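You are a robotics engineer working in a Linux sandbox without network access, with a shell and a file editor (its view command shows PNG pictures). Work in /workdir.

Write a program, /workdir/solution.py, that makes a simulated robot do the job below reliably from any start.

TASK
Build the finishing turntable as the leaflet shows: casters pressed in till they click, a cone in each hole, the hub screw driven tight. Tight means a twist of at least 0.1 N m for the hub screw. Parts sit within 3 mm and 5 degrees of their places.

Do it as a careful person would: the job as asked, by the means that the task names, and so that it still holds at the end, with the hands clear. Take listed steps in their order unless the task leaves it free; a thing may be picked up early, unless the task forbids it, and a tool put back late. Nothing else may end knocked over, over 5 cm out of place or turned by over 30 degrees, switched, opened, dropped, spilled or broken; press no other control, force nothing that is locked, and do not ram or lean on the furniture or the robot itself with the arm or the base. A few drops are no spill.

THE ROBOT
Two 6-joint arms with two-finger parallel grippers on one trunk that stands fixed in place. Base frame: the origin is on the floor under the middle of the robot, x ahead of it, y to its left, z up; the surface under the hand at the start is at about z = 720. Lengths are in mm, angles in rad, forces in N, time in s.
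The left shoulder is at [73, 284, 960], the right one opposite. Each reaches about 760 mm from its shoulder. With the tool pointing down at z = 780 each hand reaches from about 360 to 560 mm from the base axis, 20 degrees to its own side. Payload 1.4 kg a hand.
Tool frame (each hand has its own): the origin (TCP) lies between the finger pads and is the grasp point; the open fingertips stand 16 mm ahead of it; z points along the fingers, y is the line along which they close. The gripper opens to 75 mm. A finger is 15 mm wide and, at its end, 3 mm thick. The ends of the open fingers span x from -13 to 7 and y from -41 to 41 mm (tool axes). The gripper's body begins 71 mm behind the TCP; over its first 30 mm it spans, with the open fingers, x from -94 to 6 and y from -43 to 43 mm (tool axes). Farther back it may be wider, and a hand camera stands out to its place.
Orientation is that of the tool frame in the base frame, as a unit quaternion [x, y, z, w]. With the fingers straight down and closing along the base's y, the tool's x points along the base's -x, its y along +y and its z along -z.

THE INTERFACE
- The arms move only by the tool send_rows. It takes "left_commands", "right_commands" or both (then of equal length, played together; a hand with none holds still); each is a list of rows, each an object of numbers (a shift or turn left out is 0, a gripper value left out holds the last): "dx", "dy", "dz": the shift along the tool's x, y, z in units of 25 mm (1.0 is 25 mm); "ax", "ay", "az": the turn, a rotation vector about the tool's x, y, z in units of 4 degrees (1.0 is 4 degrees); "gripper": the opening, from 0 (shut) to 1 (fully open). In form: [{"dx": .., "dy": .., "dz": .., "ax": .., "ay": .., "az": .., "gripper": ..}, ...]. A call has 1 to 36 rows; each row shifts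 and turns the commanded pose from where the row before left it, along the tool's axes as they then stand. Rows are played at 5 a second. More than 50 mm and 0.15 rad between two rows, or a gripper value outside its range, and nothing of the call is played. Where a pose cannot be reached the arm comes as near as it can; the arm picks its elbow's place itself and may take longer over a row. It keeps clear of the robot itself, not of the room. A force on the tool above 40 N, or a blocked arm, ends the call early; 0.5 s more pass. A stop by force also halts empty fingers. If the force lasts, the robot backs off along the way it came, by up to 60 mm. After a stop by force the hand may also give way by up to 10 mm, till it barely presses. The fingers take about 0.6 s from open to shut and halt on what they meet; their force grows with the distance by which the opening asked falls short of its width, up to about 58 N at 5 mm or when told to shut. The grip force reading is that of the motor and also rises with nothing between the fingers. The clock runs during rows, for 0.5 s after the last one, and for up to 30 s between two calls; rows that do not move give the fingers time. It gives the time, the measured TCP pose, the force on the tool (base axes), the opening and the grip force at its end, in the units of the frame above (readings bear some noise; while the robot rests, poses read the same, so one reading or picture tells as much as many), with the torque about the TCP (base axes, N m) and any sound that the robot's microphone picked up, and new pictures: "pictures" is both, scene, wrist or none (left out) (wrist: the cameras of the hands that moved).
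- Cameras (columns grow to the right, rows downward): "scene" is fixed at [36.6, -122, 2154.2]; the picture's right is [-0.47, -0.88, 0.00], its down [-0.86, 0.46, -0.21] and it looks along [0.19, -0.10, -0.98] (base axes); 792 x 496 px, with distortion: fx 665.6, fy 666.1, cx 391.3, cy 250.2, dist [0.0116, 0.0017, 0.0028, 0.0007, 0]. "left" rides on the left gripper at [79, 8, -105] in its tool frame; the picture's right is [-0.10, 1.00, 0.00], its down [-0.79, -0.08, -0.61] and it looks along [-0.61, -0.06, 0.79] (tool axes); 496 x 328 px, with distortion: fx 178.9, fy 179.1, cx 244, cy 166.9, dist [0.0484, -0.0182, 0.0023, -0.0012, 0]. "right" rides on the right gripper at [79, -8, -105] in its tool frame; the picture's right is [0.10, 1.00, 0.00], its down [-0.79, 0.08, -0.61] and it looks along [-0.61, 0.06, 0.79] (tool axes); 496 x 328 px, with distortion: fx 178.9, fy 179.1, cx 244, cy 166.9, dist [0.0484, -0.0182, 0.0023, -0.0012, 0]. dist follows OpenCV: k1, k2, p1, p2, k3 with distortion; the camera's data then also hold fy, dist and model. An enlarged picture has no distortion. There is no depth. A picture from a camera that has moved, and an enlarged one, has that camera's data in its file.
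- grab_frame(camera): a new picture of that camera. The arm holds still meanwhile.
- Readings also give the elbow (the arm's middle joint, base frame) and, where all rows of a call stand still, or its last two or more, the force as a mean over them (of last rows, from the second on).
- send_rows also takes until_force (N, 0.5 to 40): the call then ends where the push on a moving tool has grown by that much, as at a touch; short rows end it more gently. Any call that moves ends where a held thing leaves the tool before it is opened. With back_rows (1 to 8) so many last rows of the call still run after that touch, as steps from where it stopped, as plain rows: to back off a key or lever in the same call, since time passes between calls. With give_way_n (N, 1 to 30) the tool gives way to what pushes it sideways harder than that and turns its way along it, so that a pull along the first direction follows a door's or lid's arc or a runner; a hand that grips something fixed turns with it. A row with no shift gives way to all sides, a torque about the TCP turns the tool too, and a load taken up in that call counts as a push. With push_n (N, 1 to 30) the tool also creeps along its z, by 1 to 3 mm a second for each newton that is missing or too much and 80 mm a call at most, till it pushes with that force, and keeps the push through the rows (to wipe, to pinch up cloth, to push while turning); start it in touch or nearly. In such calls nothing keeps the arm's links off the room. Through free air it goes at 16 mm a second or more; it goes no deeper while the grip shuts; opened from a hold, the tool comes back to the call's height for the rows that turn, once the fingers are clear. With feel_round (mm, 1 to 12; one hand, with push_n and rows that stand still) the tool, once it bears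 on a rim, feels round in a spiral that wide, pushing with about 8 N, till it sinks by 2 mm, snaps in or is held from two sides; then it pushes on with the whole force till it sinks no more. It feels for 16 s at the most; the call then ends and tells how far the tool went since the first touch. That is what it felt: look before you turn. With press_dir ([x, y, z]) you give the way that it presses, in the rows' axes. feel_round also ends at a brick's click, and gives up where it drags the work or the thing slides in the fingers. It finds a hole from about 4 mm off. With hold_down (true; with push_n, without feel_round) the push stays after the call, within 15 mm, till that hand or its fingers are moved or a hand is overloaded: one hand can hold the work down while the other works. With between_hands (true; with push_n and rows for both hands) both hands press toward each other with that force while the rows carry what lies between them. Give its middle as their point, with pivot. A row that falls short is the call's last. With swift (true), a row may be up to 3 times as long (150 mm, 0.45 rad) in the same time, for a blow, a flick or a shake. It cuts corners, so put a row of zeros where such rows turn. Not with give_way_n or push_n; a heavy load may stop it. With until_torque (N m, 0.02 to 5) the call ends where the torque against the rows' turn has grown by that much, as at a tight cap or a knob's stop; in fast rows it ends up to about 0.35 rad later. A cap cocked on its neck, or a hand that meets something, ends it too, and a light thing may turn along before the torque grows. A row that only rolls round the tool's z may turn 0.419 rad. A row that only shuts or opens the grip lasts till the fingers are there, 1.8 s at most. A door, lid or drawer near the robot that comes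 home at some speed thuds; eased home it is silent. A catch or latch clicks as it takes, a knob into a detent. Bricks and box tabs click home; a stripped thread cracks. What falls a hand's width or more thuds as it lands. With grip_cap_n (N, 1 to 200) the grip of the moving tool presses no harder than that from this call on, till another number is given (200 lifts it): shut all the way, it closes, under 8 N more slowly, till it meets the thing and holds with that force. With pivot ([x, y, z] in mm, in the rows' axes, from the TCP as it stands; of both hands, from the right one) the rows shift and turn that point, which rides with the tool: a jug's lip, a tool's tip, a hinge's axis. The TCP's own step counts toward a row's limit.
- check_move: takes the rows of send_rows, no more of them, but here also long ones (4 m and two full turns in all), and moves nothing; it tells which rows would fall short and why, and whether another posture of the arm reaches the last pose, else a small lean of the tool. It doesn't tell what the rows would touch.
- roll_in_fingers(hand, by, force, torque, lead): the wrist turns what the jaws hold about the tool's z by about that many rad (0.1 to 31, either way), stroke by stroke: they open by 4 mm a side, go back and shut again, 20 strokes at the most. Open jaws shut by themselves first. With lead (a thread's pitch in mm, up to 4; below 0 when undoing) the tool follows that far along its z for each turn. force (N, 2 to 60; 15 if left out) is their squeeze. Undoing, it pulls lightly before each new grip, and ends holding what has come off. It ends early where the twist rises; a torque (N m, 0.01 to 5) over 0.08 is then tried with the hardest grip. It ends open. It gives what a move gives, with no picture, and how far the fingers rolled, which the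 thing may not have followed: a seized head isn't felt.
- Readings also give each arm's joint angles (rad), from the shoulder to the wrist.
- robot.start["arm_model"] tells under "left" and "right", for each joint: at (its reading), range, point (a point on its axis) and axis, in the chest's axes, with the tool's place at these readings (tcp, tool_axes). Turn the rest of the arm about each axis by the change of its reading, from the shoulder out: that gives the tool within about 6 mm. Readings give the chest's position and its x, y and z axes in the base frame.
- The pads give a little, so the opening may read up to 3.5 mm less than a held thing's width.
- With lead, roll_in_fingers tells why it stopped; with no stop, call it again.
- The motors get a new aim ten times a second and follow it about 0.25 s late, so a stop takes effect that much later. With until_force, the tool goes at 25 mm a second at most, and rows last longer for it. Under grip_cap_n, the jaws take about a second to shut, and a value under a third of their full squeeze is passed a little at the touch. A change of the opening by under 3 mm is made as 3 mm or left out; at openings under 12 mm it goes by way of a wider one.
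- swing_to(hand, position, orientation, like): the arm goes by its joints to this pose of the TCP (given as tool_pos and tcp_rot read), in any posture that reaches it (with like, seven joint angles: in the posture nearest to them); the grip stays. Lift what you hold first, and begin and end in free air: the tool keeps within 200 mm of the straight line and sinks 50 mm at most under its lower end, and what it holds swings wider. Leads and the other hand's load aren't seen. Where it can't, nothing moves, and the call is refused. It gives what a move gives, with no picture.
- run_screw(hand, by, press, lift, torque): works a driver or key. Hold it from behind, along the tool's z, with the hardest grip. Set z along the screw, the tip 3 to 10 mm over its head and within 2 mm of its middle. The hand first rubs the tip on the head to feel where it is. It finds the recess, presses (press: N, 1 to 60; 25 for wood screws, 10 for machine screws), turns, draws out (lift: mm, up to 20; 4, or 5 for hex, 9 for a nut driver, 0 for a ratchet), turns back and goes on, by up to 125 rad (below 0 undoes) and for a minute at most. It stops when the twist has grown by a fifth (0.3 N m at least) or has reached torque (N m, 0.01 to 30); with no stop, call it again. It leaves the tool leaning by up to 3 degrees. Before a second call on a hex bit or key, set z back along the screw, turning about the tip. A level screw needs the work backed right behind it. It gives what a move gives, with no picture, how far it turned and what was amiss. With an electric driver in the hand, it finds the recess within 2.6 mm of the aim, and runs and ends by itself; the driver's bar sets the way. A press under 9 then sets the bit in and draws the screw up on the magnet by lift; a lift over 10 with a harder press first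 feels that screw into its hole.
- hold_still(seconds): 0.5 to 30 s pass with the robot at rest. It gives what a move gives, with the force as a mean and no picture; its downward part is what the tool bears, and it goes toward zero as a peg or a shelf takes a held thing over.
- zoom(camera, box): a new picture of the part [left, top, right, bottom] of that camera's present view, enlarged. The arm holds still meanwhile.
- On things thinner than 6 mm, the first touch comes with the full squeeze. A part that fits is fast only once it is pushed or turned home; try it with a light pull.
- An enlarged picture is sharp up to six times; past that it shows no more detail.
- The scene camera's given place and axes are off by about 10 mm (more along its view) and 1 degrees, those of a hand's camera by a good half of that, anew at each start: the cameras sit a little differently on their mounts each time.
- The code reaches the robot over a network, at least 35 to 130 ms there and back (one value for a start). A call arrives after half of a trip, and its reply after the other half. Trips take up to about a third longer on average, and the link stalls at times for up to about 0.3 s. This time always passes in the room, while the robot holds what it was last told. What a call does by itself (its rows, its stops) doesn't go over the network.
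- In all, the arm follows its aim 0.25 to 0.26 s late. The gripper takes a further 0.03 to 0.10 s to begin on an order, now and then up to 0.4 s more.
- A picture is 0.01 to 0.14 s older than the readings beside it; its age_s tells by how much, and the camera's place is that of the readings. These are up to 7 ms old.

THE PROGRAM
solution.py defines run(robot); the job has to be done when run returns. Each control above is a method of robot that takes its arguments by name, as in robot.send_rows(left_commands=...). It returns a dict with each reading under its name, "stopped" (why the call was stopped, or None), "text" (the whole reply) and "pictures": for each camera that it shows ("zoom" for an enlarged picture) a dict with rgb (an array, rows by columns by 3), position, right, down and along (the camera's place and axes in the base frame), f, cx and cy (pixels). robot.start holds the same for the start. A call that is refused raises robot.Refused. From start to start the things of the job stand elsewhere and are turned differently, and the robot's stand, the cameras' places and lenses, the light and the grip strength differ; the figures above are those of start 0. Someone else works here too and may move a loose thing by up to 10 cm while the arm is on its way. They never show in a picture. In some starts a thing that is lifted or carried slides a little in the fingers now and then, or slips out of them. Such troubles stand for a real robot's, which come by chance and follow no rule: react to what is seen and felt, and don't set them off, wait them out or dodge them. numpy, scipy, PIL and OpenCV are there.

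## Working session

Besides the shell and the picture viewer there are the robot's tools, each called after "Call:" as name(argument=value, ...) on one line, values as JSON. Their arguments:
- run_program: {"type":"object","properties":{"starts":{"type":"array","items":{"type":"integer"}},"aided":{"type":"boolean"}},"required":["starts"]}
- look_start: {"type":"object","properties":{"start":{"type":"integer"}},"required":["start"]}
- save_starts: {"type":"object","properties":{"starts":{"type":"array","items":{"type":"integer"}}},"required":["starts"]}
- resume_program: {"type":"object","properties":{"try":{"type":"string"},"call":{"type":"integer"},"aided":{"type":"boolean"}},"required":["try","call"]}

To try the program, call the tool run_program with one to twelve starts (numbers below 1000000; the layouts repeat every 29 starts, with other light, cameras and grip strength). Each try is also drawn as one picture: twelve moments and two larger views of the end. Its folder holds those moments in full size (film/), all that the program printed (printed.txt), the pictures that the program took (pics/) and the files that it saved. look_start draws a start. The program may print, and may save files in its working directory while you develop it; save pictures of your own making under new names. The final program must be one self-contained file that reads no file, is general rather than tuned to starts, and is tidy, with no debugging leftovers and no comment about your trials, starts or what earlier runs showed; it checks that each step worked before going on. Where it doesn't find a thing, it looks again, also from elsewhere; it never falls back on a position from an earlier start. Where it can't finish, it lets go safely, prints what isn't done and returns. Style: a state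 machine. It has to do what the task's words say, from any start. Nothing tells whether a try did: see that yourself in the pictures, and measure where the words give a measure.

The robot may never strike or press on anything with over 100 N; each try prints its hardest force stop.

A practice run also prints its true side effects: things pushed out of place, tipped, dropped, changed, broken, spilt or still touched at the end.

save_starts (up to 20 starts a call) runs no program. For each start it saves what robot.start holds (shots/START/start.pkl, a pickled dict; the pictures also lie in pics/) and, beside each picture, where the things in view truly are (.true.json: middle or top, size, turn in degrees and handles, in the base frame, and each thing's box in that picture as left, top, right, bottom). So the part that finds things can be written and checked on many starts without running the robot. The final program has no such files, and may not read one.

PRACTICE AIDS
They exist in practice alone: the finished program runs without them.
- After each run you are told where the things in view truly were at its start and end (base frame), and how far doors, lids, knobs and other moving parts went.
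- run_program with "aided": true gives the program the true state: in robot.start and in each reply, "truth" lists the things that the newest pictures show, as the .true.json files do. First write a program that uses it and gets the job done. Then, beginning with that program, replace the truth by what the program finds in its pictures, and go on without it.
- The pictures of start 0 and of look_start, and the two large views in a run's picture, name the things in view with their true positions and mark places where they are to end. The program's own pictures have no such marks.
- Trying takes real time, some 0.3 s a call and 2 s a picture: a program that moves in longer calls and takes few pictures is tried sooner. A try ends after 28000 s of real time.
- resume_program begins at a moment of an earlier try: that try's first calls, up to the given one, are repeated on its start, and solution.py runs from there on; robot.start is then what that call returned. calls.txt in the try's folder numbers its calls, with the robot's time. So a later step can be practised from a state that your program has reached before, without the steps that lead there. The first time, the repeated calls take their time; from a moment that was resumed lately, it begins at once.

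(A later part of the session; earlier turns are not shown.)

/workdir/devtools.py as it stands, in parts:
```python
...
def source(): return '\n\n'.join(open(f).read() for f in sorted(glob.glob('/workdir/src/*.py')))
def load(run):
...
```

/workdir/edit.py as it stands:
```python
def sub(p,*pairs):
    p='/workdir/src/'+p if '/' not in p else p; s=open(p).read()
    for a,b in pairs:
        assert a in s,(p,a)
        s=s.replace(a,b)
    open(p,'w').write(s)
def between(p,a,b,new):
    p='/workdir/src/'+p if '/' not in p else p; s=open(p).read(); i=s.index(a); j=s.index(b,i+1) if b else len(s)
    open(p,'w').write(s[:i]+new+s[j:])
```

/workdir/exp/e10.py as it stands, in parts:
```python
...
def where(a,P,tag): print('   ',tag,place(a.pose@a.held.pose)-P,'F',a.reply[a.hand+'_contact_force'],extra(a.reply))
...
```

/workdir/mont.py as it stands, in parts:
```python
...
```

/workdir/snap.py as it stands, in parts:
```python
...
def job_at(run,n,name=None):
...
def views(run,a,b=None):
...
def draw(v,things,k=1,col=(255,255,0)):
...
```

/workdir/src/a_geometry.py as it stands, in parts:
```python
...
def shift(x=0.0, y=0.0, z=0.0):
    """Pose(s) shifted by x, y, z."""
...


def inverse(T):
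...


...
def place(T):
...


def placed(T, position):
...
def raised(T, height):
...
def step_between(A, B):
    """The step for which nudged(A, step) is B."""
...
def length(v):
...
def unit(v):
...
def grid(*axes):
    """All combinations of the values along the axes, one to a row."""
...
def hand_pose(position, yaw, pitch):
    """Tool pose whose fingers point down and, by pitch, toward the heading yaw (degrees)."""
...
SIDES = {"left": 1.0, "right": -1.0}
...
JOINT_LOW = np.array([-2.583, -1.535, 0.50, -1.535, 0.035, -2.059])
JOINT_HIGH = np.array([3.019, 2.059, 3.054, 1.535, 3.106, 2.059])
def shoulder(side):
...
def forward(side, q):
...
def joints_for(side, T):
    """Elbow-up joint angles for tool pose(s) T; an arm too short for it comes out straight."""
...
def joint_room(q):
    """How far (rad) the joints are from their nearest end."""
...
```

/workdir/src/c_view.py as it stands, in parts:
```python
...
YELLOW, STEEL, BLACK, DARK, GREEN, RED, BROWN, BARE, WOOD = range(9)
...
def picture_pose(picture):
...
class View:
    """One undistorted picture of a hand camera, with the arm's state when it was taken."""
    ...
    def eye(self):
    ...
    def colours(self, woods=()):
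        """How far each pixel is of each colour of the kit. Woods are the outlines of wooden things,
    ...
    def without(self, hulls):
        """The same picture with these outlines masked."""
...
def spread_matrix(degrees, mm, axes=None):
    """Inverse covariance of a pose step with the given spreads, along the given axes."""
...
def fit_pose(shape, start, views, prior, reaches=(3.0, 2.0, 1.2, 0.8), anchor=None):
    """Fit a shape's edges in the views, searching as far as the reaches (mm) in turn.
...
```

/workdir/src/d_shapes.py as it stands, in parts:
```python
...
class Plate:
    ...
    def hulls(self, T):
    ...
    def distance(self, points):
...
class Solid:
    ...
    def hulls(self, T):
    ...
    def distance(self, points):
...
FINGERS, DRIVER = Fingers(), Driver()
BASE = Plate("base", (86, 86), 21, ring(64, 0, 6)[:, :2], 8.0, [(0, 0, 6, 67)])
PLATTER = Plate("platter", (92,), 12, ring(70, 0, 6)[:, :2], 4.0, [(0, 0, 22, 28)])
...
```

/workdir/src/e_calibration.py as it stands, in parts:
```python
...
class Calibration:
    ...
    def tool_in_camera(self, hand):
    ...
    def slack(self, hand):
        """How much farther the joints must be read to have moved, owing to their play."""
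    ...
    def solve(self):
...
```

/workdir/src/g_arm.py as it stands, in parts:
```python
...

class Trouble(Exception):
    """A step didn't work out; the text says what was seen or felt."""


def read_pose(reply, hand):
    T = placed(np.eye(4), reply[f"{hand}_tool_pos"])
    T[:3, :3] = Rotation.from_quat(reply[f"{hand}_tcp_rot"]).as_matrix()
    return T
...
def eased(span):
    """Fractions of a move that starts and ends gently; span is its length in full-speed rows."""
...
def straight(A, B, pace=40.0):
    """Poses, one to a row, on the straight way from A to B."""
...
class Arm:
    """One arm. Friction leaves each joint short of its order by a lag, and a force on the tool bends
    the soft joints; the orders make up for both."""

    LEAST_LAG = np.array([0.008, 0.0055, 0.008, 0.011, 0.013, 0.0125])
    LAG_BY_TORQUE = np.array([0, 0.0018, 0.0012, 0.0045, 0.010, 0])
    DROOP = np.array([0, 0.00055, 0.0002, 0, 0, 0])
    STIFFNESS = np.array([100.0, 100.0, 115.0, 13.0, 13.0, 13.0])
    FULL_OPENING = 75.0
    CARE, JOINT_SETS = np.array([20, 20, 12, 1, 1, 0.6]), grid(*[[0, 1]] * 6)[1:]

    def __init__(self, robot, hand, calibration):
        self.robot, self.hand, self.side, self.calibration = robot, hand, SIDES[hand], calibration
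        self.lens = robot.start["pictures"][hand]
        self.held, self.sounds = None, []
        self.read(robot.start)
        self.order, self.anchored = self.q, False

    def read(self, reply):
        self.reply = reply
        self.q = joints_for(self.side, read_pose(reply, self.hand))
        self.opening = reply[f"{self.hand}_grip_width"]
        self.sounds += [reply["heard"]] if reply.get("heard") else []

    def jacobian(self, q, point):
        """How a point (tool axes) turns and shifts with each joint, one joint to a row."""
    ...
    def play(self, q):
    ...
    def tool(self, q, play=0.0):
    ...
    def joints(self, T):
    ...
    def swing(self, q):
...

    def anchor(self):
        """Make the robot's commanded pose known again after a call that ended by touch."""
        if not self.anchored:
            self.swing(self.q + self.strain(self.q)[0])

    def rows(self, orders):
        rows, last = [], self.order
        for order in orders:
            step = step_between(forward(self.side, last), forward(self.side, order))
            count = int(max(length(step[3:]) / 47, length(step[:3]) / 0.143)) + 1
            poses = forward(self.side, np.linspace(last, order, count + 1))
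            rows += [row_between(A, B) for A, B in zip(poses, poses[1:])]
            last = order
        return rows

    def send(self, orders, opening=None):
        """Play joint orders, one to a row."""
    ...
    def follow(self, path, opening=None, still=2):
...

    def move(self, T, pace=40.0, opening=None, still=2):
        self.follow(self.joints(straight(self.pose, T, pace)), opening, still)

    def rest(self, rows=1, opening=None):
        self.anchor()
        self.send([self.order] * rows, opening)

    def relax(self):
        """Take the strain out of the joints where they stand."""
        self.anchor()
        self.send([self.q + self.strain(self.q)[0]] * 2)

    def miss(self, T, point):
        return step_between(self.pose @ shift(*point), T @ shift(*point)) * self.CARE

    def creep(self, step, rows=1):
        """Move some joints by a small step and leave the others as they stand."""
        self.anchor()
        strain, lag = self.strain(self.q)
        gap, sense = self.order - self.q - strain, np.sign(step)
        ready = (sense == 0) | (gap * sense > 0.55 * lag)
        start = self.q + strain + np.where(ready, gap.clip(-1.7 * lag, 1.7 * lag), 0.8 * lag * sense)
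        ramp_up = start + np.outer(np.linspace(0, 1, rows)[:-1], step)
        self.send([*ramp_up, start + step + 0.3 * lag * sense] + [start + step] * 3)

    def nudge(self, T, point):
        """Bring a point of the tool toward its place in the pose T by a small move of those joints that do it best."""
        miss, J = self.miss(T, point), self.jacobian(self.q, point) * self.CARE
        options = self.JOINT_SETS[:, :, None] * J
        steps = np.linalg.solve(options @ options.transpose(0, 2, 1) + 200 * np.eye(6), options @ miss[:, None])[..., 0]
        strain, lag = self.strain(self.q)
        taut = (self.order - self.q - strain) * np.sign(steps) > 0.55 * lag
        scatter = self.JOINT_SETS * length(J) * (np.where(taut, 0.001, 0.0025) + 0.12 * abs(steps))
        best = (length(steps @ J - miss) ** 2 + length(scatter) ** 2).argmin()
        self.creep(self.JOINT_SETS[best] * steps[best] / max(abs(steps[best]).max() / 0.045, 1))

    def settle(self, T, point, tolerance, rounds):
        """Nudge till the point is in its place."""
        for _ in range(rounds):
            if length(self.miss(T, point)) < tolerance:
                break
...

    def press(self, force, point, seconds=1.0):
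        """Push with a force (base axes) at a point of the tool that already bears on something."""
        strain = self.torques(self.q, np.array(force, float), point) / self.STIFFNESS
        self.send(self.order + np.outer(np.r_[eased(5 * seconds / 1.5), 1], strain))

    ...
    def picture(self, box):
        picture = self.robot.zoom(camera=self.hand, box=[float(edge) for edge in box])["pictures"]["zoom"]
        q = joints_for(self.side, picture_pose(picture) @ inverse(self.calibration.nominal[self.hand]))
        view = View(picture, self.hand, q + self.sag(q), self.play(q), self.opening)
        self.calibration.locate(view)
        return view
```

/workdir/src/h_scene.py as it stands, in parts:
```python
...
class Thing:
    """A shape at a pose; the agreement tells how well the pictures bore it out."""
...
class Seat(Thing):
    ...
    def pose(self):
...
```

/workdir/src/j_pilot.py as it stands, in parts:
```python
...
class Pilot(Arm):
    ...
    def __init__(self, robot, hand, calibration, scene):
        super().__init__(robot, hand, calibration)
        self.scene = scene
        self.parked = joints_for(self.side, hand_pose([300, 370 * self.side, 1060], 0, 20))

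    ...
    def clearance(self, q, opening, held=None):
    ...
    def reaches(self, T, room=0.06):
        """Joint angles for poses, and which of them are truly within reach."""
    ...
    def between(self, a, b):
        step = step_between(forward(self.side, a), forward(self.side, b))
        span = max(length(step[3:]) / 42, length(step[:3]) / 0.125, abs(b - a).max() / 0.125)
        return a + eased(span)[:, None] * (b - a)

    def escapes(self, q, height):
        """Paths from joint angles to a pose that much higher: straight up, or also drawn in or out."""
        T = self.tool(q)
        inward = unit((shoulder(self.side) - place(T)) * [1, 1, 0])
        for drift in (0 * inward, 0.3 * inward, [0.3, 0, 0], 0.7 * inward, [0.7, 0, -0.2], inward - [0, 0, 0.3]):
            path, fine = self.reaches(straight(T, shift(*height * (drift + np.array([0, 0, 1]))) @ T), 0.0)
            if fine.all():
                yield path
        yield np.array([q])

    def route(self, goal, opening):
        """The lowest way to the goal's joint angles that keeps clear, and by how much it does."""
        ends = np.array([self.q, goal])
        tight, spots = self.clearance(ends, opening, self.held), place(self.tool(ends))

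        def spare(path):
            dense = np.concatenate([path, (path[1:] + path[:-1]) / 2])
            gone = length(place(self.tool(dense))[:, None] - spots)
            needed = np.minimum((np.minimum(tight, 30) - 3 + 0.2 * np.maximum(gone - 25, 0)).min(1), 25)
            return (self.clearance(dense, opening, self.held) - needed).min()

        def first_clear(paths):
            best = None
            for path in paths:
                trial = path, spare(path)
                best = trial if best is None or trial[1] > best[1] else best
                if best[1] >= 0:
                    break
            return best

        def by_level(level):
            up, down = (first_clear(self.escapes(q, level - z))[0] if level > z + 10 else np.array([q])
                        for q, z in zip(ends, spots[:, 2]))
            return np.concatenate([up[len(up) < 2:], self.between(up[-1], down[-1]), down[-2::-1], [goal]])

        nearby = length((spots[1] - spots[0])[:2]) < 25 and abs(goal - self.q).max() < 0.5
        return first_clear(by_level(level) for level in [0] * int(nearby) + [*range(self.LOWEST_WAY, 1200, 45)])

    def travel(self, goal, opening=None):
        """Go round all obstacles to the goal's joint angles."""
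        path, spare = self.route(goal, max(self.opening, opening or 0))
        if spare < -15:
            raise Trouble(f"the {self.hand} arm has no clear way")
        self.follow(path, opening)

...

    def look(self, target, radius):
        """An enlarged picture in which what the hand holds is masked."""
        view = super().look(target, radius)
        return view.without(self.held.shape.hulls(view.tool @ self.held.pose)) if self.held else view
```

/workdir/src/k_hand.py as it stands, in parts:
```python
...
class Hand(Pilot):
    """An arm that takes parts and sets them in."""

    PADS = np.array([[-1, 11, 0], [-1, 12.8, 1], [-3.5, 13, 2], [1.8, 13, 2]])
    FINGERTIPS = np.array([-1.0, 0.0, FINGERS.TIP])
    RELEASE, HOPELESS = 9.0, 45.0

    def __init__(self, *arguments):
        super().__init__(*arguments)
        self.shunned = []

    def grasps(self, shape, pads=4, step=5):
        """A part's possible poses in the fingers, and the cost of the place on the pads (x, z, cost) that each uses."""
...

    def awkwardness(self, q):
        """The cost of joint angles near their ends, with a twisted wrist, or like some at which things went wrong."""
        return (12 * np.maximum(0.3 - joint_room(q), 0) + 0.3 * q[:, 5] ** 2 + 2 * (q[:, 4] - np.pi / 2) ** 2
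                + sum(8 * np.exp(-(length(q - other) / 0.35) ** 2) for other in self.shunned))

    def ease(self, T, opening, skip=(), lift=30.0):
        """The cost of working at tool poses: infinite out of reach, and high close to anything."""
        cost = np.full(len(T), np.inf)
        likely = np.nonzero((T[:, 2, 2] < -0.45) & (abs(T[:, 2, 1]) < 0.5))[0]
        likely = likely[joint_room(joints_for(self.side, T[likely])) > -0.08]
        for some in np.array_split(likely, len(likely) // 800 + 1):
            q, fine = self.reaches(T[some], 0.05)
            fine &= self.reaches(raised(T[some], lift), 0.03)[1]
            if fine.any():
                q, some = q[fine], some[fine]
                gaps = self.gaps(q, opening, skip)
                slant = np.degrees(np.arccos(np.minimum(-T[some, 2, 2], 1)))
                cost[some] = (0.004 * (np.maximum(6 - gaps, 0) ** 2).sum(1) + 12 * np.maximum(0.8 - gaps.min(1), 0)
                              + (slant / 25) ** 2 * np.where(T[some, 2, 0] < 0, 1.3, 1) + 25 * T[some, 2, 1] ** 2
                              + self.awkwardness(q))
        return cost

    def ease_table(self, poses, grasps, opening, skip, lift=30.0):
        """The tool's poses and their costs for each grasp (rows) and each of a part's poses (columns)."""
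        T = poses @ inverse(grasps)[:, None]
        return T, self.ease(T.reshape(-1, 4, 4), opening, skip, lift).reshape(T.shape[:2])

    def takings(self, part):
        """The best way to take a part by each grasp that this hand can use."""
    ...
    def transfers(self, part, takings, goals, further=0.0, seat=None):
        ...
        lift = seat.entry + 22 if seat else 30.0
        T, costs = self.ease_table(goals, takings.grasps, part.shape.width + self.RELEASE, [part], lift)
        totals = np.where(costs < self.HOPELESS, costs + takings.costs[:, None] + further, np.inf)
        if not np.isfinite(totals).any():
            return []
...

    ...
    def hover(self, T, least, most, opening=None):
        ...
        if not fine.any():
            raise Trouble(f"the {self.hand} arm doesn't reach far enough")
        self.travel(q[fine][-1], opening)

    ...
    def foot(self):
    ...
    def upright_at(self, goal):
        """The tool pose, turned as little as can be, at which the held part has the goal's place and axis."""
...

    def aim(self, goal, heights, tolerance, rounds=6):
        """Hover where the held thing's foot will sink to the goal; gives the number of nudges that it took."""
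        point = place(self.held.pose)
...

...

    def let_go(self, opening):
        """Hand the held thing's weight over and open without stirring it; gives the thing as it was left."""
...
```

```bash
cd /workdir && python s.py 029_start0 | cut -c1-260 | sed -n 8,20p; grep -n "platter 9" runs/029_start0/out.txt | head -12; awk '/INSERT platter/{f=1} f&&n++<34' runs/029_start0/out.txt | cut -c1-110 | grep -v "^ *aim [0-6] .*xxx"
```

```text
#420 624s caster11: E[r1 5/5] T C[r2 5/4] I-+ K"snap
#496 729s sleeve10: E[r0 0/0] T C[r0 1/0] I-----+ CH(1.2 0.3 0.74)
#623 888s platter9: E[r2 20/20] T C[r1 20/20] I-------------- !platter didn't go into its seat! R C SD
#825 1167s platter9: E[r0 0/0] T C[r0 0/1] I-+ CH
#887 1261s cone8: E[r2 10/10] T !cone isn't under hand! R
#902 1289s cone8: E[r1 0/0] T C[r1 1/1] I+ CH(0.9 0.2 0.75)
#955 1364s cone7: E[r1 0/0] T !cone isn't under hand! R
#971 1395s cone7: E[r1 0/0] T C[r0 1/0] I-+ CH(0.9 0.2 0.72)
#1042 1488s cone6: E[r5 25/25] T C[r2 26/24] !right arm has no clear way! R C[r10 TAB40 25/15 (x)] !right arm has no clear way! R C[r10 TAB40 25/16] !right arm has no clear way! R C[r10 TAB40 26 (x)/15] !right arm has no clear way! R C[r10 TAB40 26 (x)/15] !ri
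END t 1791 calls 1214 cpu 282 mem 320
277:#623 888s cpu96 CHOOSE platter 9
278:#623 888s cpu96 EXAMINE platter 9
281:#626 899s cpu97 TAKE platter 9
285:#638 925s cpu98 CARRY platter 9
289:#642 938s cpu98 INSERT platter 9
367:#811 1140s cpu102 RECOVER platter 9
368:#813 1142s cpu102 CARRY platter 9
370:#816 1153s cpu103 SET_DOWN platter 9
372:#825 1167s cpu103 CHOOSE platter 9
373:#825 1167s cpu103 EXAMINE platter 9
376:#827 1171s cpu105 TAKE platter 9
382:#848 1199s cpu106 CARRY platter 9
#642 938s cpu98 INSERT platter 9
    held 0.76 (-0.7 0.4 11.3) lean -20.7 -0.0 h 20.6 w 45.2
    aim 3 (0.2 0.0 1.9) tilt 0.4
    held 0.76 (-0.7 0.4 11.3) lean -20.7 -0.1 h 20.6 w 45.2
    aim 0 (0.3 0.0 1.9) tilt 0.4
    peck False depth 0.2 #651
    held 0.75 (-0.7 0.4 11.3) lean -20.6 -0.1 h 20.6 w 45.2
    aim 4 (-0.5 -0.0 2.6) tilt 0.8
    held 0.77 (-0.6 0.6 11.2) lean -20.7 0.1 h 20.6 w 45.2
    aim 2 (0.1 -0.1 2.6) tilt 0.6
    held 0.77 (-0.6 0.7 11.2) lean -20.6 0.1 h 20.6 w 45.2
    aim 0 (0.1 -0.1 2.6) tilt 0.6
    peck False depth 0.5 #664
    held 0.77 (-0.6 0.6 11.2) lean -20.6 0.1 h 20.6 w 45.2
    aim 6 (0.2 0.9 1.1) tilt 0.7
    held 0.76 (-0.6 0.6 11.2) lean -20.6 0.0 h 20.6 w 45.2
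    aim 6 (0.7 -0.3 1.5) tilt 0.9
    held 0.79 (-0.5 0.7 11.2) lean -20.6 0.1 h 20.6 w 45.2
    aim 6 (0.8 0.5 3.6) tilt 0.9
    peck False depth 0.4 #689
    held 0.79 (-0.4 0.6 11.2) lean -20.5 0.1 h 20.6 w 45.2
    aim 6 (-1.0 0.2 1.6) tilt 0.1
    held 0.80 (-0.5 0.6 11.2) lean -20.6 0.1 h 20.6 w 45.2
    aim 1 (-0.0 0.2 2.1) tilt 0.2
    peck False depth 0.4 #702
    held 0.76 (-0.6 0.3 11.2) lean -20.6 -0.1 h 20.6 w 45.2
    aim 6 (0.1 -0.3 3.0) tilt 1.0
    held 0.77 (-0.6 0.6 11.2) lean -20.6 0.1 h 20.6 w 45.2
    aim 0 (-0.1 -0.1 3.0) tilt 1.1
    peck False depth 0.1 #714
    held 0.76 (-0.7 0.4 11.3) lean -20.6 -0.1 h 20.6 w 45.2
    aim 6 (0.3 1.3 2.1) tilt 1.2
    held 0.80 (-0.5 0.6 11.2) lean -20.6 0.1 h 20.6 w 45.2
    aim 1 (0.3 0.3 2.4) tilt 1.1
```

```bash
cd /workdir && awk '/INSERT washer/{f=1} f&&n++<400' runs/029_start1/out.txt | grep -E "peck|INSERT|CHECK|seat" | head -24 | cut -c1-100; awk '/INSERT washer/{f=1} f&&n++<14' runs/029_start1/out.txt | cut -c1-110
```

```text
#3950 5269s cpu278 INSERT washer 2
    peck True depth -8.3 #3964
    peck False depth -15.6 #3976
    peck True depth -13.1 #3992
    peck False depth -7.8 #4023
    peck True depth 3.0 #4051
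#4055 5394s cpu281 CHECK washer 2
CHECK: the platter had moved
#4065 5425s cpu283 CHECK washer 2
    seat 1.4 mm 7.4 deg 0.19 (433 -94 788) T(452 -104 789)t16
    plan 1s right cost 1.0 seat(433 -94 783) t0 slant 5/5 open 48.0
    plan 0s right cost 10.7 seat(433 -94 783) t0 slant 6/9 open 32.8
#4087 5470s cpu288 INSERT washer 2
    peck False depth 0.7 #4098
    peck False depth 0.6 #4111
    peck False depth 0.7 #4129
    peck False depth 0.5 #4149
    peck False depth 0.1 #4163
    peck False depth 0.1 #4191
    peck False depth -0.6 #4202
    peck False depth 0.4 #4226
    peck False depth -0.6 #4244
    peck False depth 0.4 #4271
    peck False depth -0.5 #4299
#3950 5269s cpu278 INSERT washer 2
    held 0.76 (-3.6 0.1 10.4) lean 10.1 0.8 h 7.8 w 33.0
    plate platter 0.79 sight 0.35 (-0.0 -0.5 0.4 -0.1) #3953
    aim 6 (1.0 -0.3 2.6) tilt 0.6
    held 0.75 (-3.5 0.1 10.3) lean 11.1 1.0 h 7.7 w 33.0
    plate platter 0.77 sight 0.34 (-2.0 0.1 0.3 0.1) #3961
    aim 0 (0.8 -0.5 2.5) tilt 0.7
    peck True depth -8.3 #3964
    held 0.78 (-3.5 0.1 10.3) lean 11.1 1.0 h 7.7 w 33.0
    plate platter 0.74 sight 0.34 (0.0 0.4 -0.1 0.3) #3969
    aim 2 (0.1 -0.7 1.8) tilt 0.7
    held 0.77 (-3.5 0.1 10.3) lean 11.2 1.0 h 7.7 w 33.0
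    plate platter 0.76 sight 0.34 (0.0 -0.1 -0.2 0.2) #3973
    aim 0 (0.2 -0.6 1.6) tilt 0.7
```

```bash
cd /workdir && cat > t28.py <<'E'
from devtools import *
import sys
exec(source())
D=pickle.load(open('/workdir/calls29.pkl','rb'))
run,a,b=sys.argv[1],int(sys.argv[2]),int(sys.argv[3])
for c in D[run]:
    if a<=c['i']<=b:
        s=SIDES[c['h']]
        print(c['i'],c['h'][0],len(c['O'])-1,'q',c['J'].round(2),'gap',((c['O'][-1]-c['J'])*1e3).round().astype(int),'tcp',place(forward(s,c['J'])).round(1),'cmd-tcp',(place(forward(s,c['O'][-1]))-place(forward(s,c['J']))).round(),'F',np.round(c['F']))
E
python t28.py 029_start1 3957 3967;python t28.py 029_start1 3973 3977; awk '/INSERT platter/{f=1} f&&n++<100' runs/029_start0/out.txt | grep peck | tr '\n' ' ' | sed 's/ *peck//g;s/depth//g'; sed -n 285,288p runs/029_start0/out.txt; grep -B3 "isn't under" runs/029_start0/out.txt | cut -c1-120
```

```text
3957 l 4 q [ 0.95  1.18  0.7   1.14  1.7  -1.74] gap [ 11 -36  23  -8  15  14] tcp [ 432.7 -110.4  810.8] cmd-tcp [-2. -3. 14.] F [ 3. -4.  0.]
3958 l 4 q [ 0.95  1.18  0.71  1.14  1.71 -1.72] gap [ 11 -34  17  -6  12  11] tcp [ 432.8 -108.5  810.6] cmd-tcp [-2. -4. 14.] F [-1.  1. -2.]
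3959 l 4 q [ 0.95  1.18  0.71  1.14  1.71 -1.73] gap [ 11 -34  19  -6   8 -16] tcp [ 433.8 -108.9  811.5] cmd-tcp [-2. -5. 14.] F [ 1.  0. -2.]
3962 l 7 q [ 0.95  1.19  0.7   1.14  1.71 -1.73] gap [  9  10  24  -8   8 -14] tcp [ 432.4 -108.9  806.5] cmd-tcp [ -6.   2. -11.] F [-2.  4.  1.]
3963 l 4 q [ 0.95  1.19  0.71  1.14  1.71 -1.73] gap [  9  29  27   2 -11 -12] tcp [ 431.2 -107.2  803.5] cmd-tcp [-12.   6. -23.] F [-3.  4.  2.]
3964 l 2 q [ 0.95  1.19  0.68  1.14  1.72 -1.73] gap [ 5 -1 30 -9 -2  1] tcp [ 437.6 -110.9  815.2] cmd-tcp [-5.  2. -8.] F [-2.  3.  1.]
3965 l 7 q [ 0.95  1.23  0.62  1.15  1.73 -1.73] gap [ 8 26  1  8 12 15] tcp [ 440.9 -114.3  808.4] cmd-tcp [ -6.   4. -14.] F [-3.  4.  1.]
3966 l 2 q [ 0.95  1.24  0.54  1.18  1.73 -1.73] gap [  4  -7  71 -26  -1   2] tcp [ 448.6 -121.6  828.6] cmd-tcp [ -7.   6. -16.] F [-1.  0.  1.]
3967 l 7 q [ 0.95  1.18  0.7   1.15  1.72 -1.72] gap [ 12 -35  21 -16 -10  15] tcp [ 434.2 -108.7  817. ] cmd-tcp [-5. -8. 12.] F [ 2. -1. -1.]
3974 l 7 q [ 0.96  1.19  0.7   1.12  1.72 -1.73] gap [ 10   8  33 -11   6 -11] tcp [ 434.6 -111.9  808. ] cmd-tcp [ -7.   2. -13.] F [-1.  2.  0.]
3975 l 4 q [ 0.96  1.19  0.7   1.12  1.72 -1.73] gap [  9  28  41   0 -16  -8] tcp [ 434.  -111.5  806.5] cmd-tcp [-15.   7. -27.] F [-1.  1.  4.]
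3976 l 2 q [ 0.95  1.19  0.65  1.14  1.73 -1.73] gap [  5  -1  43 -17  -3   0] tcp [ 441.2 -116.   822.9] cmd-tcp [ -6.   3. -12.] F [-2.  3.  0.]
3977 l 6 q [ 0.96  1.18  0.71  1.14  1.73 -1.72] gap [ 12 -44  16 -18  12  15] tcp [ 432.5 -106.6  811.9] cmd-tcp [-0. -8. 20.] F [ 2.  0. -1.]
 False  0.2 #651 False  0.5 #664 False  0.4 #689 False  0.4 #702 False  0.1 #714 False  0.3 #727 False  0.2 #736 False  0.1 #748 False  0.6 #761 False  0.2 #773 False  0.1 #782 False  0.4 #793 False  0.2 #801 False  0.0 #810 #638 925s cpu98 CARRY platter 9
    held 0.83 (-0.5 0.5 11.2) lean -20.5 0.0 h 20.6 w 45.2
    plan 0s right cost 1.2 seat(308 -284 755) t0 slant 20/20 open 45.2
    plate base 0.77 sight 0.39 (0.1 -0.4 -0.7 0.4) #642
#891 1274s cpu109 TAKE cone 8
    reloc (-0.2 -0.7 0.9) shown 0.87 agree 0.01
    reloc (0.3 -0.1 -1.2) shown 0.88 agree -0.23
TAKE: the cone isn't under the hand
--
#959 1378s cpu115 TAKE cone 7
    reloc (-0.0 -1.9 1.1) shown 0.89 agree 0.43
    reloc (0.1 1.5 -0.6) shown 0.93 agree -0.51
TAKE: the cone isn't under the hand
```

```bash
cd /workdir && cat > t29.py <<'E'
exec(open('snap.py').read())
run='029_start0'
job=job_at(run,642,'INSERT'); v=views(run,639,642)[-1]; arm=job.arm
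held=Thing(PLATTER,arm.pose@arm.held.pose)
ims=[draw(v,[job.scene.fixtures[BASE],held])]
vv=v.without(FINGERS.hulls(arm.pose,arm.opening))
fit=fit_pose(PLATTER,held.pose,[vv],spread_matrix(1,4),(6,4,2.5,1.5,1))
print(step_between(held.pose,fit.pose)*[57,57,57,1,1,1],fit.support,v.eye)
for a,b in ((892,902),(960,971)):
    w=[x for x in views(run,a,b) if x.tag=='TAKE'][-1]; ims.append(draw(w,[])); print(w.n,np.percentile(w.rgb.reshape(-1,3),[10,50,90],axis=0).ravel())
    ims.append(np.dstack([(w.colours()[...,YELLOW]*255).astype(np.uint8)]*3))
cv2.imwrite('view/a.png',np.vstack([np.hstack(ims[:3]),np.hstack(ims[3:]+[0*ims[0]])]))
E
python t29.py
```

```text
snapshot (642, 938.0, 'INSERT')
[ 0.01 -0.11  0.13  0.15 -1.7   1.74] 0.5679912756274772 [388.09 -19.39 893.14]
897 [ 4.  2.  0. 18.  9.  5. 41. 26. 14.]
966 [ 6.  4.  2. 38. 23. 10. 61. 41. 27.]
```

View /workdir/view/a.png

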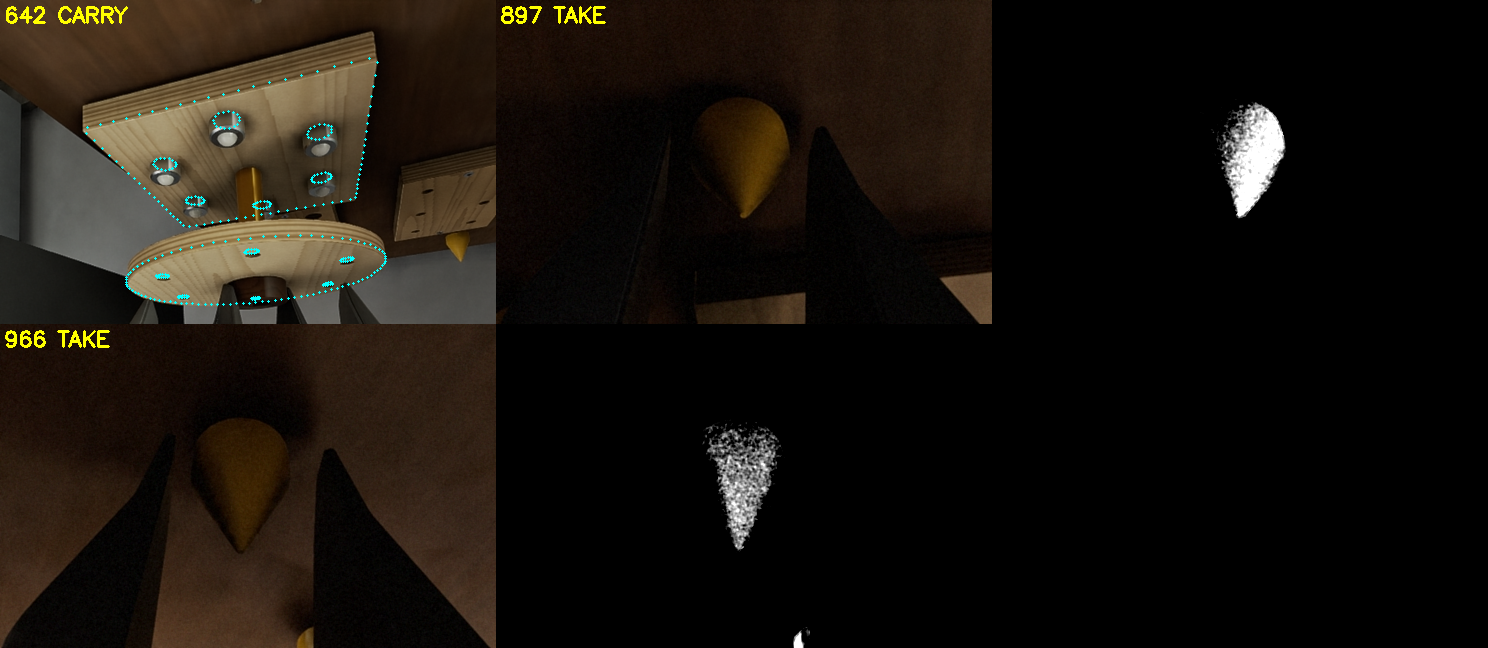

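```bash
cd /workdir && cp -r src bak/src_0630 && cat > p1.py <<'E'
from edit import *
f='g_arm.py'
sub(f,('''    CARE, JOINT_SETS = np.array([20, 20, 12, 1, 1, 0.6]), grid(*[[0, 1]] * 6)[1:]
''','''    LIFT, STEERING = 1, [1, 3, 4]
'''),
('''        self.q = joints_for(self.side, read_pose(reply, self.hand))
''','''        self.q = np.delete(reply[f"{self.hand}_joint angles"], 2)
'''),
('''class Trouble(Exception):
    """A step didn't work out; the text says what was seen or felt."""
''','''class Trouble(Exception):
    """A step didn't work out; the text says what was seen or felt."""


class NoWay(Trouble):
    """A move wasn't begun, as there is no way for it."""
'''),
('''                self.order, self.anchored = self.q, False
''','''                self.order, self.anchored = self.q + self.strain(self.q)[0], False
'''))
between(f,'    def anchor(self):','    def rows(self, orders):','''    def reorder(self, order):
        """Give a nearby order outright. Rows only shift the last command, which strays from the orders
        after a stop and when the arm is nearly straight."""
        try:
            self.swing(np.clip(order, JOINT_LOW, JOINT_HIGH))
        except self.robot.Refused:
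            self.anchored = True
            self.send([order] * 2)

    def anchor(self):
        if not self.anchored:
            self.reorder(self.order)

''')
between(f,'    def move(self, T','    def press(self','''    def move(self, T, pace=40.0, opening=None, still=2):
        poses = straight(self.pose, T, pace)
        path = self.joints(poses).clip(JOINT_LOW, JOINT_HIGH)
        if length(place(self.tool(path)) - place(poses)).max() > 5:
            raise NoWay(f"the {self.hand} arm doesn't reach far enough")
        self.follow(path, opening, still)

    def rest(self, rows=1, opening=None):
        self.anchor()
        self.send([self.order] * rows, opening)

    def relax(self):
        """Take the strain out of the joints where they stand."""
        self.reorder(self.q + self.strain(self.q)[0])

    def creep(self, step, rows=1, share=1.0):
        """Move some joints by a small step, allowing for a share of their lag, or for as much as they are
        already taut. The other joints are eased, so that friction holds them."""
        self.anchor()
        strain, lag = self.strain(self.q)
        gap, sense = self.order - self.q - strain, np.sign(step)
        taut = sense * (gap * sense).clip(share * lag, 2.2 * lag) + self.calibration.slack(self.hand) * (sense - self.play(self.q))
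        start = self.q + strain + np.where(sense == 0, gap.clip(-0.5 * lag, 0.5 * lag), taut)
        self.send(start + np.outer(np.r_[np.linspace(0, 1, rows + 1)[rows < 2:], 1, 1], step))

    def steer(self, target, point, tolerances, rounds=5):
        """Bring a point of the tool to a target by the shoulder's lift and two joints of the wrist,
        till the share of each is within its tolerance (mm)."""
        for _ in range(rounds):
            J, step = self.jacobian(self.q, point)[self.STEERING, 3:], np.zeros(6)
            needed = np.linalg.solve(J @ J.T + 100 * np.eye(3), J @ (target - place(self.pose @ shift(*point))))
            step[self.STEERING] = np.where(abs(needed) * length(J) > tolerances, needed.clip(-0.04, 0.04), 0)
            if not step.any():
                break
            self.creep(step, share=0.7)

    def sinking(self, point):
        """The way that a point of the tool goes for each mm that the shoulder alone sinks it, and the shoulder's turn for that."""
        way = self.jacobian(self.q, point)[self.LIFT, 3:]
        return way / -way[2], 1 / -way[2]

    def sink(self, point, depth, beyond=0.0, rows=4):
        """Lower a point of the tool by the shoulder alone, which keeps truly to its arc, and turn it that much (rad) beyond."""
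        self.creep(np.eye(6)[self.LIFT] * (self.sinking(point)[1] * depth + beyond), rows)

''')
between(f,'        q = joints_for(self.side, picture_pose(picture)','        view = View(','''        shown = picture_pose(picture) @ inverse(self.calibration.nominal[self.hand])
        q = self.q if length(place(shown) - place(forward(self.side, self.q))) < 1.5 else joints_for(self.side, shown)
''')

f='j_pilot.py'
sub(f,('''        self.scene = scene
''','''        self.scene, self.shunned, self.baffled = scene, [], 0
'''))
between(f,'    def escapes(self','    def route(self','''    def awkwardness(self, q):
        """The cost of joint angles near their ends, with a nearly straight elbow or a twisted wrist, or like some
        at which things went wrong."""
        return (12 * np.maximum(0.3 - joint_room(q), 0) + 50 * np.maximum(0.95 - q[:, 2], 0) ** 2 + 0.3 * q[:, 5] ** 2
                + 2 * (q[:, 4] - np.pi / 2) ** 2 + self.dislike(q))

    def dislike(self, q):
        return sum(8 * np.exp(-(length(q - other) / 0.35) ** 2) for other in self.shunned)

    def escapes(self, q, height):
        """Paths from joint angles to a pose that much higher: straight up, drawn in or out, or a little way up
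        and then by the joints."""
        T = self.tool(q)
        inward = unit((shoulder(self.side) - place(T)) * [1, 1, 0])
        for drift in (0 * inward, 0.3 * inward, [0.3, 0, 0], 0.7 * inward, [0.7, 0, -0.2], inward - [0, 0, 0.3]):
            path, fine = self.reaches(straight(T, shift(*height * (drift + np.array([0, 0, 1]))) @ T), 0.0)
            if fine.all():
                yield path
        path, fine = self.reaches(straight(T, raised(T, min(height, 30)), 20), 0.0)
        first = np.r_[[q], path[np.cumprod(fine) > 0]]
        ends = [first[-1] - 0.9 * np.eye(6)[self.LIFT]] + [np.r_[q[0] + aside, self.parked[1:5], q[5]] for aside in (0, 0.4, -0.4)]
        for end in ends:
            way = np.linspace(first[-1], end, 25)
            gained = place(self.tool(way))[:, 2] - T[2, 3]
            yield np.r_[first, self.between(first[-1], way[np.minimum(gained, height).argmax()])]

''')
sub(f,("        return a + eased(span)[:, None] * (b - a)","        return a + eased(span)[:, None] * (b - a)"))
between(f,'    def travel(self','    def look(self','''    def travel(self, goal, opening=None, daring=1):
        """Go round all obstacles to the goal's joint angles."""
        path, spare = self.route(goal, max(self.opening, opening or 0))
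        if spare < -15 * daring:
            self.shunned.append(goal)
            self.baffled += 1
            raise NoWay(f"the {self.hand} arm has no clear way")
        self.baffled = 0
        self.follow(path, opening)
        if path[:, 2].min() < 1.0:
            self.reorder(self.order)

    def park(self):
        if abs(self.q - self.parked).max() > 0.1:
            self.travel(self.parked, daring=1 + self.baffled / 2)

    def viewpoints(self, target, distance, slant=25.0, unlike=(), apart=40.0, margin=25.0, skip=()):
        """Joint angles, the best first, to see a point from about that far and at that slant from the
        vertical, if possible from another direction than the views that it should be unlike."""
        bearing = np.degrees(np.arctan2(*(target - shoulder(self.side))[1::-1]))
        yaw, pitch, stretch = grid(bearing + np.arange(-100, 101, 20), np.arange(-25, 66, 10), [1, 1.3, 1.7, 2.3]).T
        T = hand_pose(np.zeros(3), yaw, pitch)
        camera = place(inverse(self.calibration.tool_in_camera(self.hand)))
        sight = T[:, :3, :3] @ [-0.26, 0, 0.966]
        T = placed(T, target - sight * distance * stretch[:, None] - T[:, :3, :3] @ camera)
        q, fine = self.reaches(T)
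        cost = (abs(np.degrees(np.arccos(np.minimum(-sight[:, 2], 1))) - slant) / 15 + 2.5 * np.log(stretch)
                + 0.4 * abs(q - self.q).max(1) + 2 * np.maximum(0.9 - q[:, 2], 0))
        for view in unlike:
            cost += np.maximum(apart - np.degrees(np.arccos(np.clip(sight @ unit(target - view.eye), -1, 1))), 0) / 7
        refused = []
        for k in (k for k in np.argsort(cost) if fine[k]):
            line = target - sight[k] * np.arange(35, distance * stretch[k] - 20, 12)[:, None]
            if all(length(q[k] - other) > 0.4 for other in refused) \\
                    and self.scene.distance(line, [*skip, self.scene.arms.get(self.hand)]).min() > 8 \\
                    and self.clearance(q[k:k + 1], self.opening, held=self.held)[0] > margin:
                yield q[k]
                refused.append(q[k])

''')

f='k_hand.py'
sub(f,('''    def __init__(self, *arguments):
        super().__init__(*arguments)
        self.shunned = []

''',''),('RELEASE, HOPELESS = 9.0, 45.0','RELEASE, HOPELESS, HOVER = 9.0, 45.0, 6.0'),
('''        T, costs = self.ease_table(goals, takings.grasps, part.shape.width + self.RELEASE, [part], lift)
''','''        T, costs = self.ease_table(goals, takings.grasps, part.shape.width + self.RELEASE, [part], lift, self.DROP)
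'''),
('RELEASE, HOPELESS, HOVER = 9.0, 45.0, 6.0','RELEASE, HOPELESS, HOVER, DROP = 9.0, 45.0, 6.0, 2.0'),
('''    def ease(self, T, opening, skip=(), lift=30.0):
        """The cost of working at tool poses: infinite out of reach, and high close to anything."""
''','''    def ease(self, T, opening, skip=(), lift=30.0, short=0.0):
        """The cost of working at tool poses, or so much short of them: infinite out of reach, and high close to anything."""
        T = raised(T, short)
'''),
('''    def ease_table(self, poses, grasps, opening, skip, lift=30.0):''','''    def ease_table(self, poses, grasps, opening, skip, lift=30.0, short=0.0):'''),
('opening, skip, lift).reshape(T.shape[:2])','opening, skip, lift, short).reshape(T.shape[:2])'),
('''raise Trouble(f"the {self.hand} arm doesn't reach far enough")''','''raise NoWay(f"the {self.hand} arm doesn't reach far enough")'''))
between(f,'    def awkwardness(self','    def ease(self','')
between(f,'    def aim(self','    def let_go(self','''    def approach(self, goal):
        """Come to about where the shoulder alone will sink the held thing, upright, to the goal, unless it is there."""
        point = place(self.held.pose)
        T = shift(*-self.HOVER * self.sinking(point)[0]) @ self.upright_at(goal)
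        step = step_between(self.pose @ shift(*point), T @ shift(*point))
        if length(step[:3]) > 0.05 or length(step[3:]) > 7:
            self.move(T, 12)

    def aim(self, goal, tolerance=0.45):
        """Hover just where the shoulder alone will sink the held thing's foot to the goal."""
        point = place(self.held.pose)
        self.approach(goal)
        self.steer(place(goal) - self.HOVER * self.sinking(point)[0], point, (4.0, tolerance, tolerance))

    def sink_to(self, height, beyond=0.0, rows=4):
        self.sink(place(self.held.pose), self.foot[2] - height, beyond, rows)

    def peck(self, rim):
        """Lower the held part onto a hole's rim at that height and press lightly; gives how deep it has sunk."""
        self.sink_to(rim, 0.022, 6)
        if 1.2 < rim - self.foot[2] < 5:
            self.creep(np.eye(6)[self.LIFT] * 0.012, 2)
        return rim - self.foot[2]

    def touch_at(self, height):
        """Correct the held part's depth in front of the camera, given the height at which its foot stands."""
        sight = self.foot - place(self.pose @ inverse(self.calibration.tool_in_camera(self.hand)))
        change = np.clip((height - self.foot[2]) / min(unit(sight)[2], -0.3), -5, 5) * unit(sight)
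        self.held.pose = inverse(self.pose) @ shift(*change) @ self.pose @ self.held.pose

''')
E
python p1.py; grep -c REFUSED runs/029*/out.txt; grep -n "no clear way" runs/029_start3/out.txt runs/029_start0/out.txt | awk -F: '{print $1,$2,$3}' | sed -n '1,2p;36,40p'; grep -B4 -m1 "no clear way" runs/029_start3/out.txt | cut -c1-150;  grep -B4 -m1 "no clear way" runs/029_start0/out.txt | cut -c1-150
```

```text
runs/029_start0/out.txt:0
runs/029_start1/out.txt:0
runs/029_start3/out.txt:0
runs/029_start5/out.txt:0
runs/029_start3/out.txt 89 CARRY
runs/029_start3/out.txt 94 CARRY
runs/029_start3/out.txt 264 CARRY
runs/029_start3/out.txt 269 CARRY
runs/029_start3/out.txt 274 CARRY
runs/029_start3/out.txt 279 CARRY
runs/029_start3/out.txt 284 CARRY
    grip 20.3
#227 356s cpu68 CARRY caster 15
    held 0.75 (-1.6 -0.0 11.9) lean -30.3 0.2 h 17.8 w 20.3
    plan 0s right cost 3.4 seat(592 2 731) t0 slant 30/30 open 20.3
CARRY: the right arm has no clear way
    grip 26.4
#1068 1531s cpu123 CARRY cone 6
    held 0.65 (-2.6 0.2 12.2) lean -24.5 0.3 h 16.2 w 26.4
    plan 0s right cost 2.3 seat(307 -213 759) t0 slant 26/24 open 26.4
CARRY: the right arm has no clear way
```

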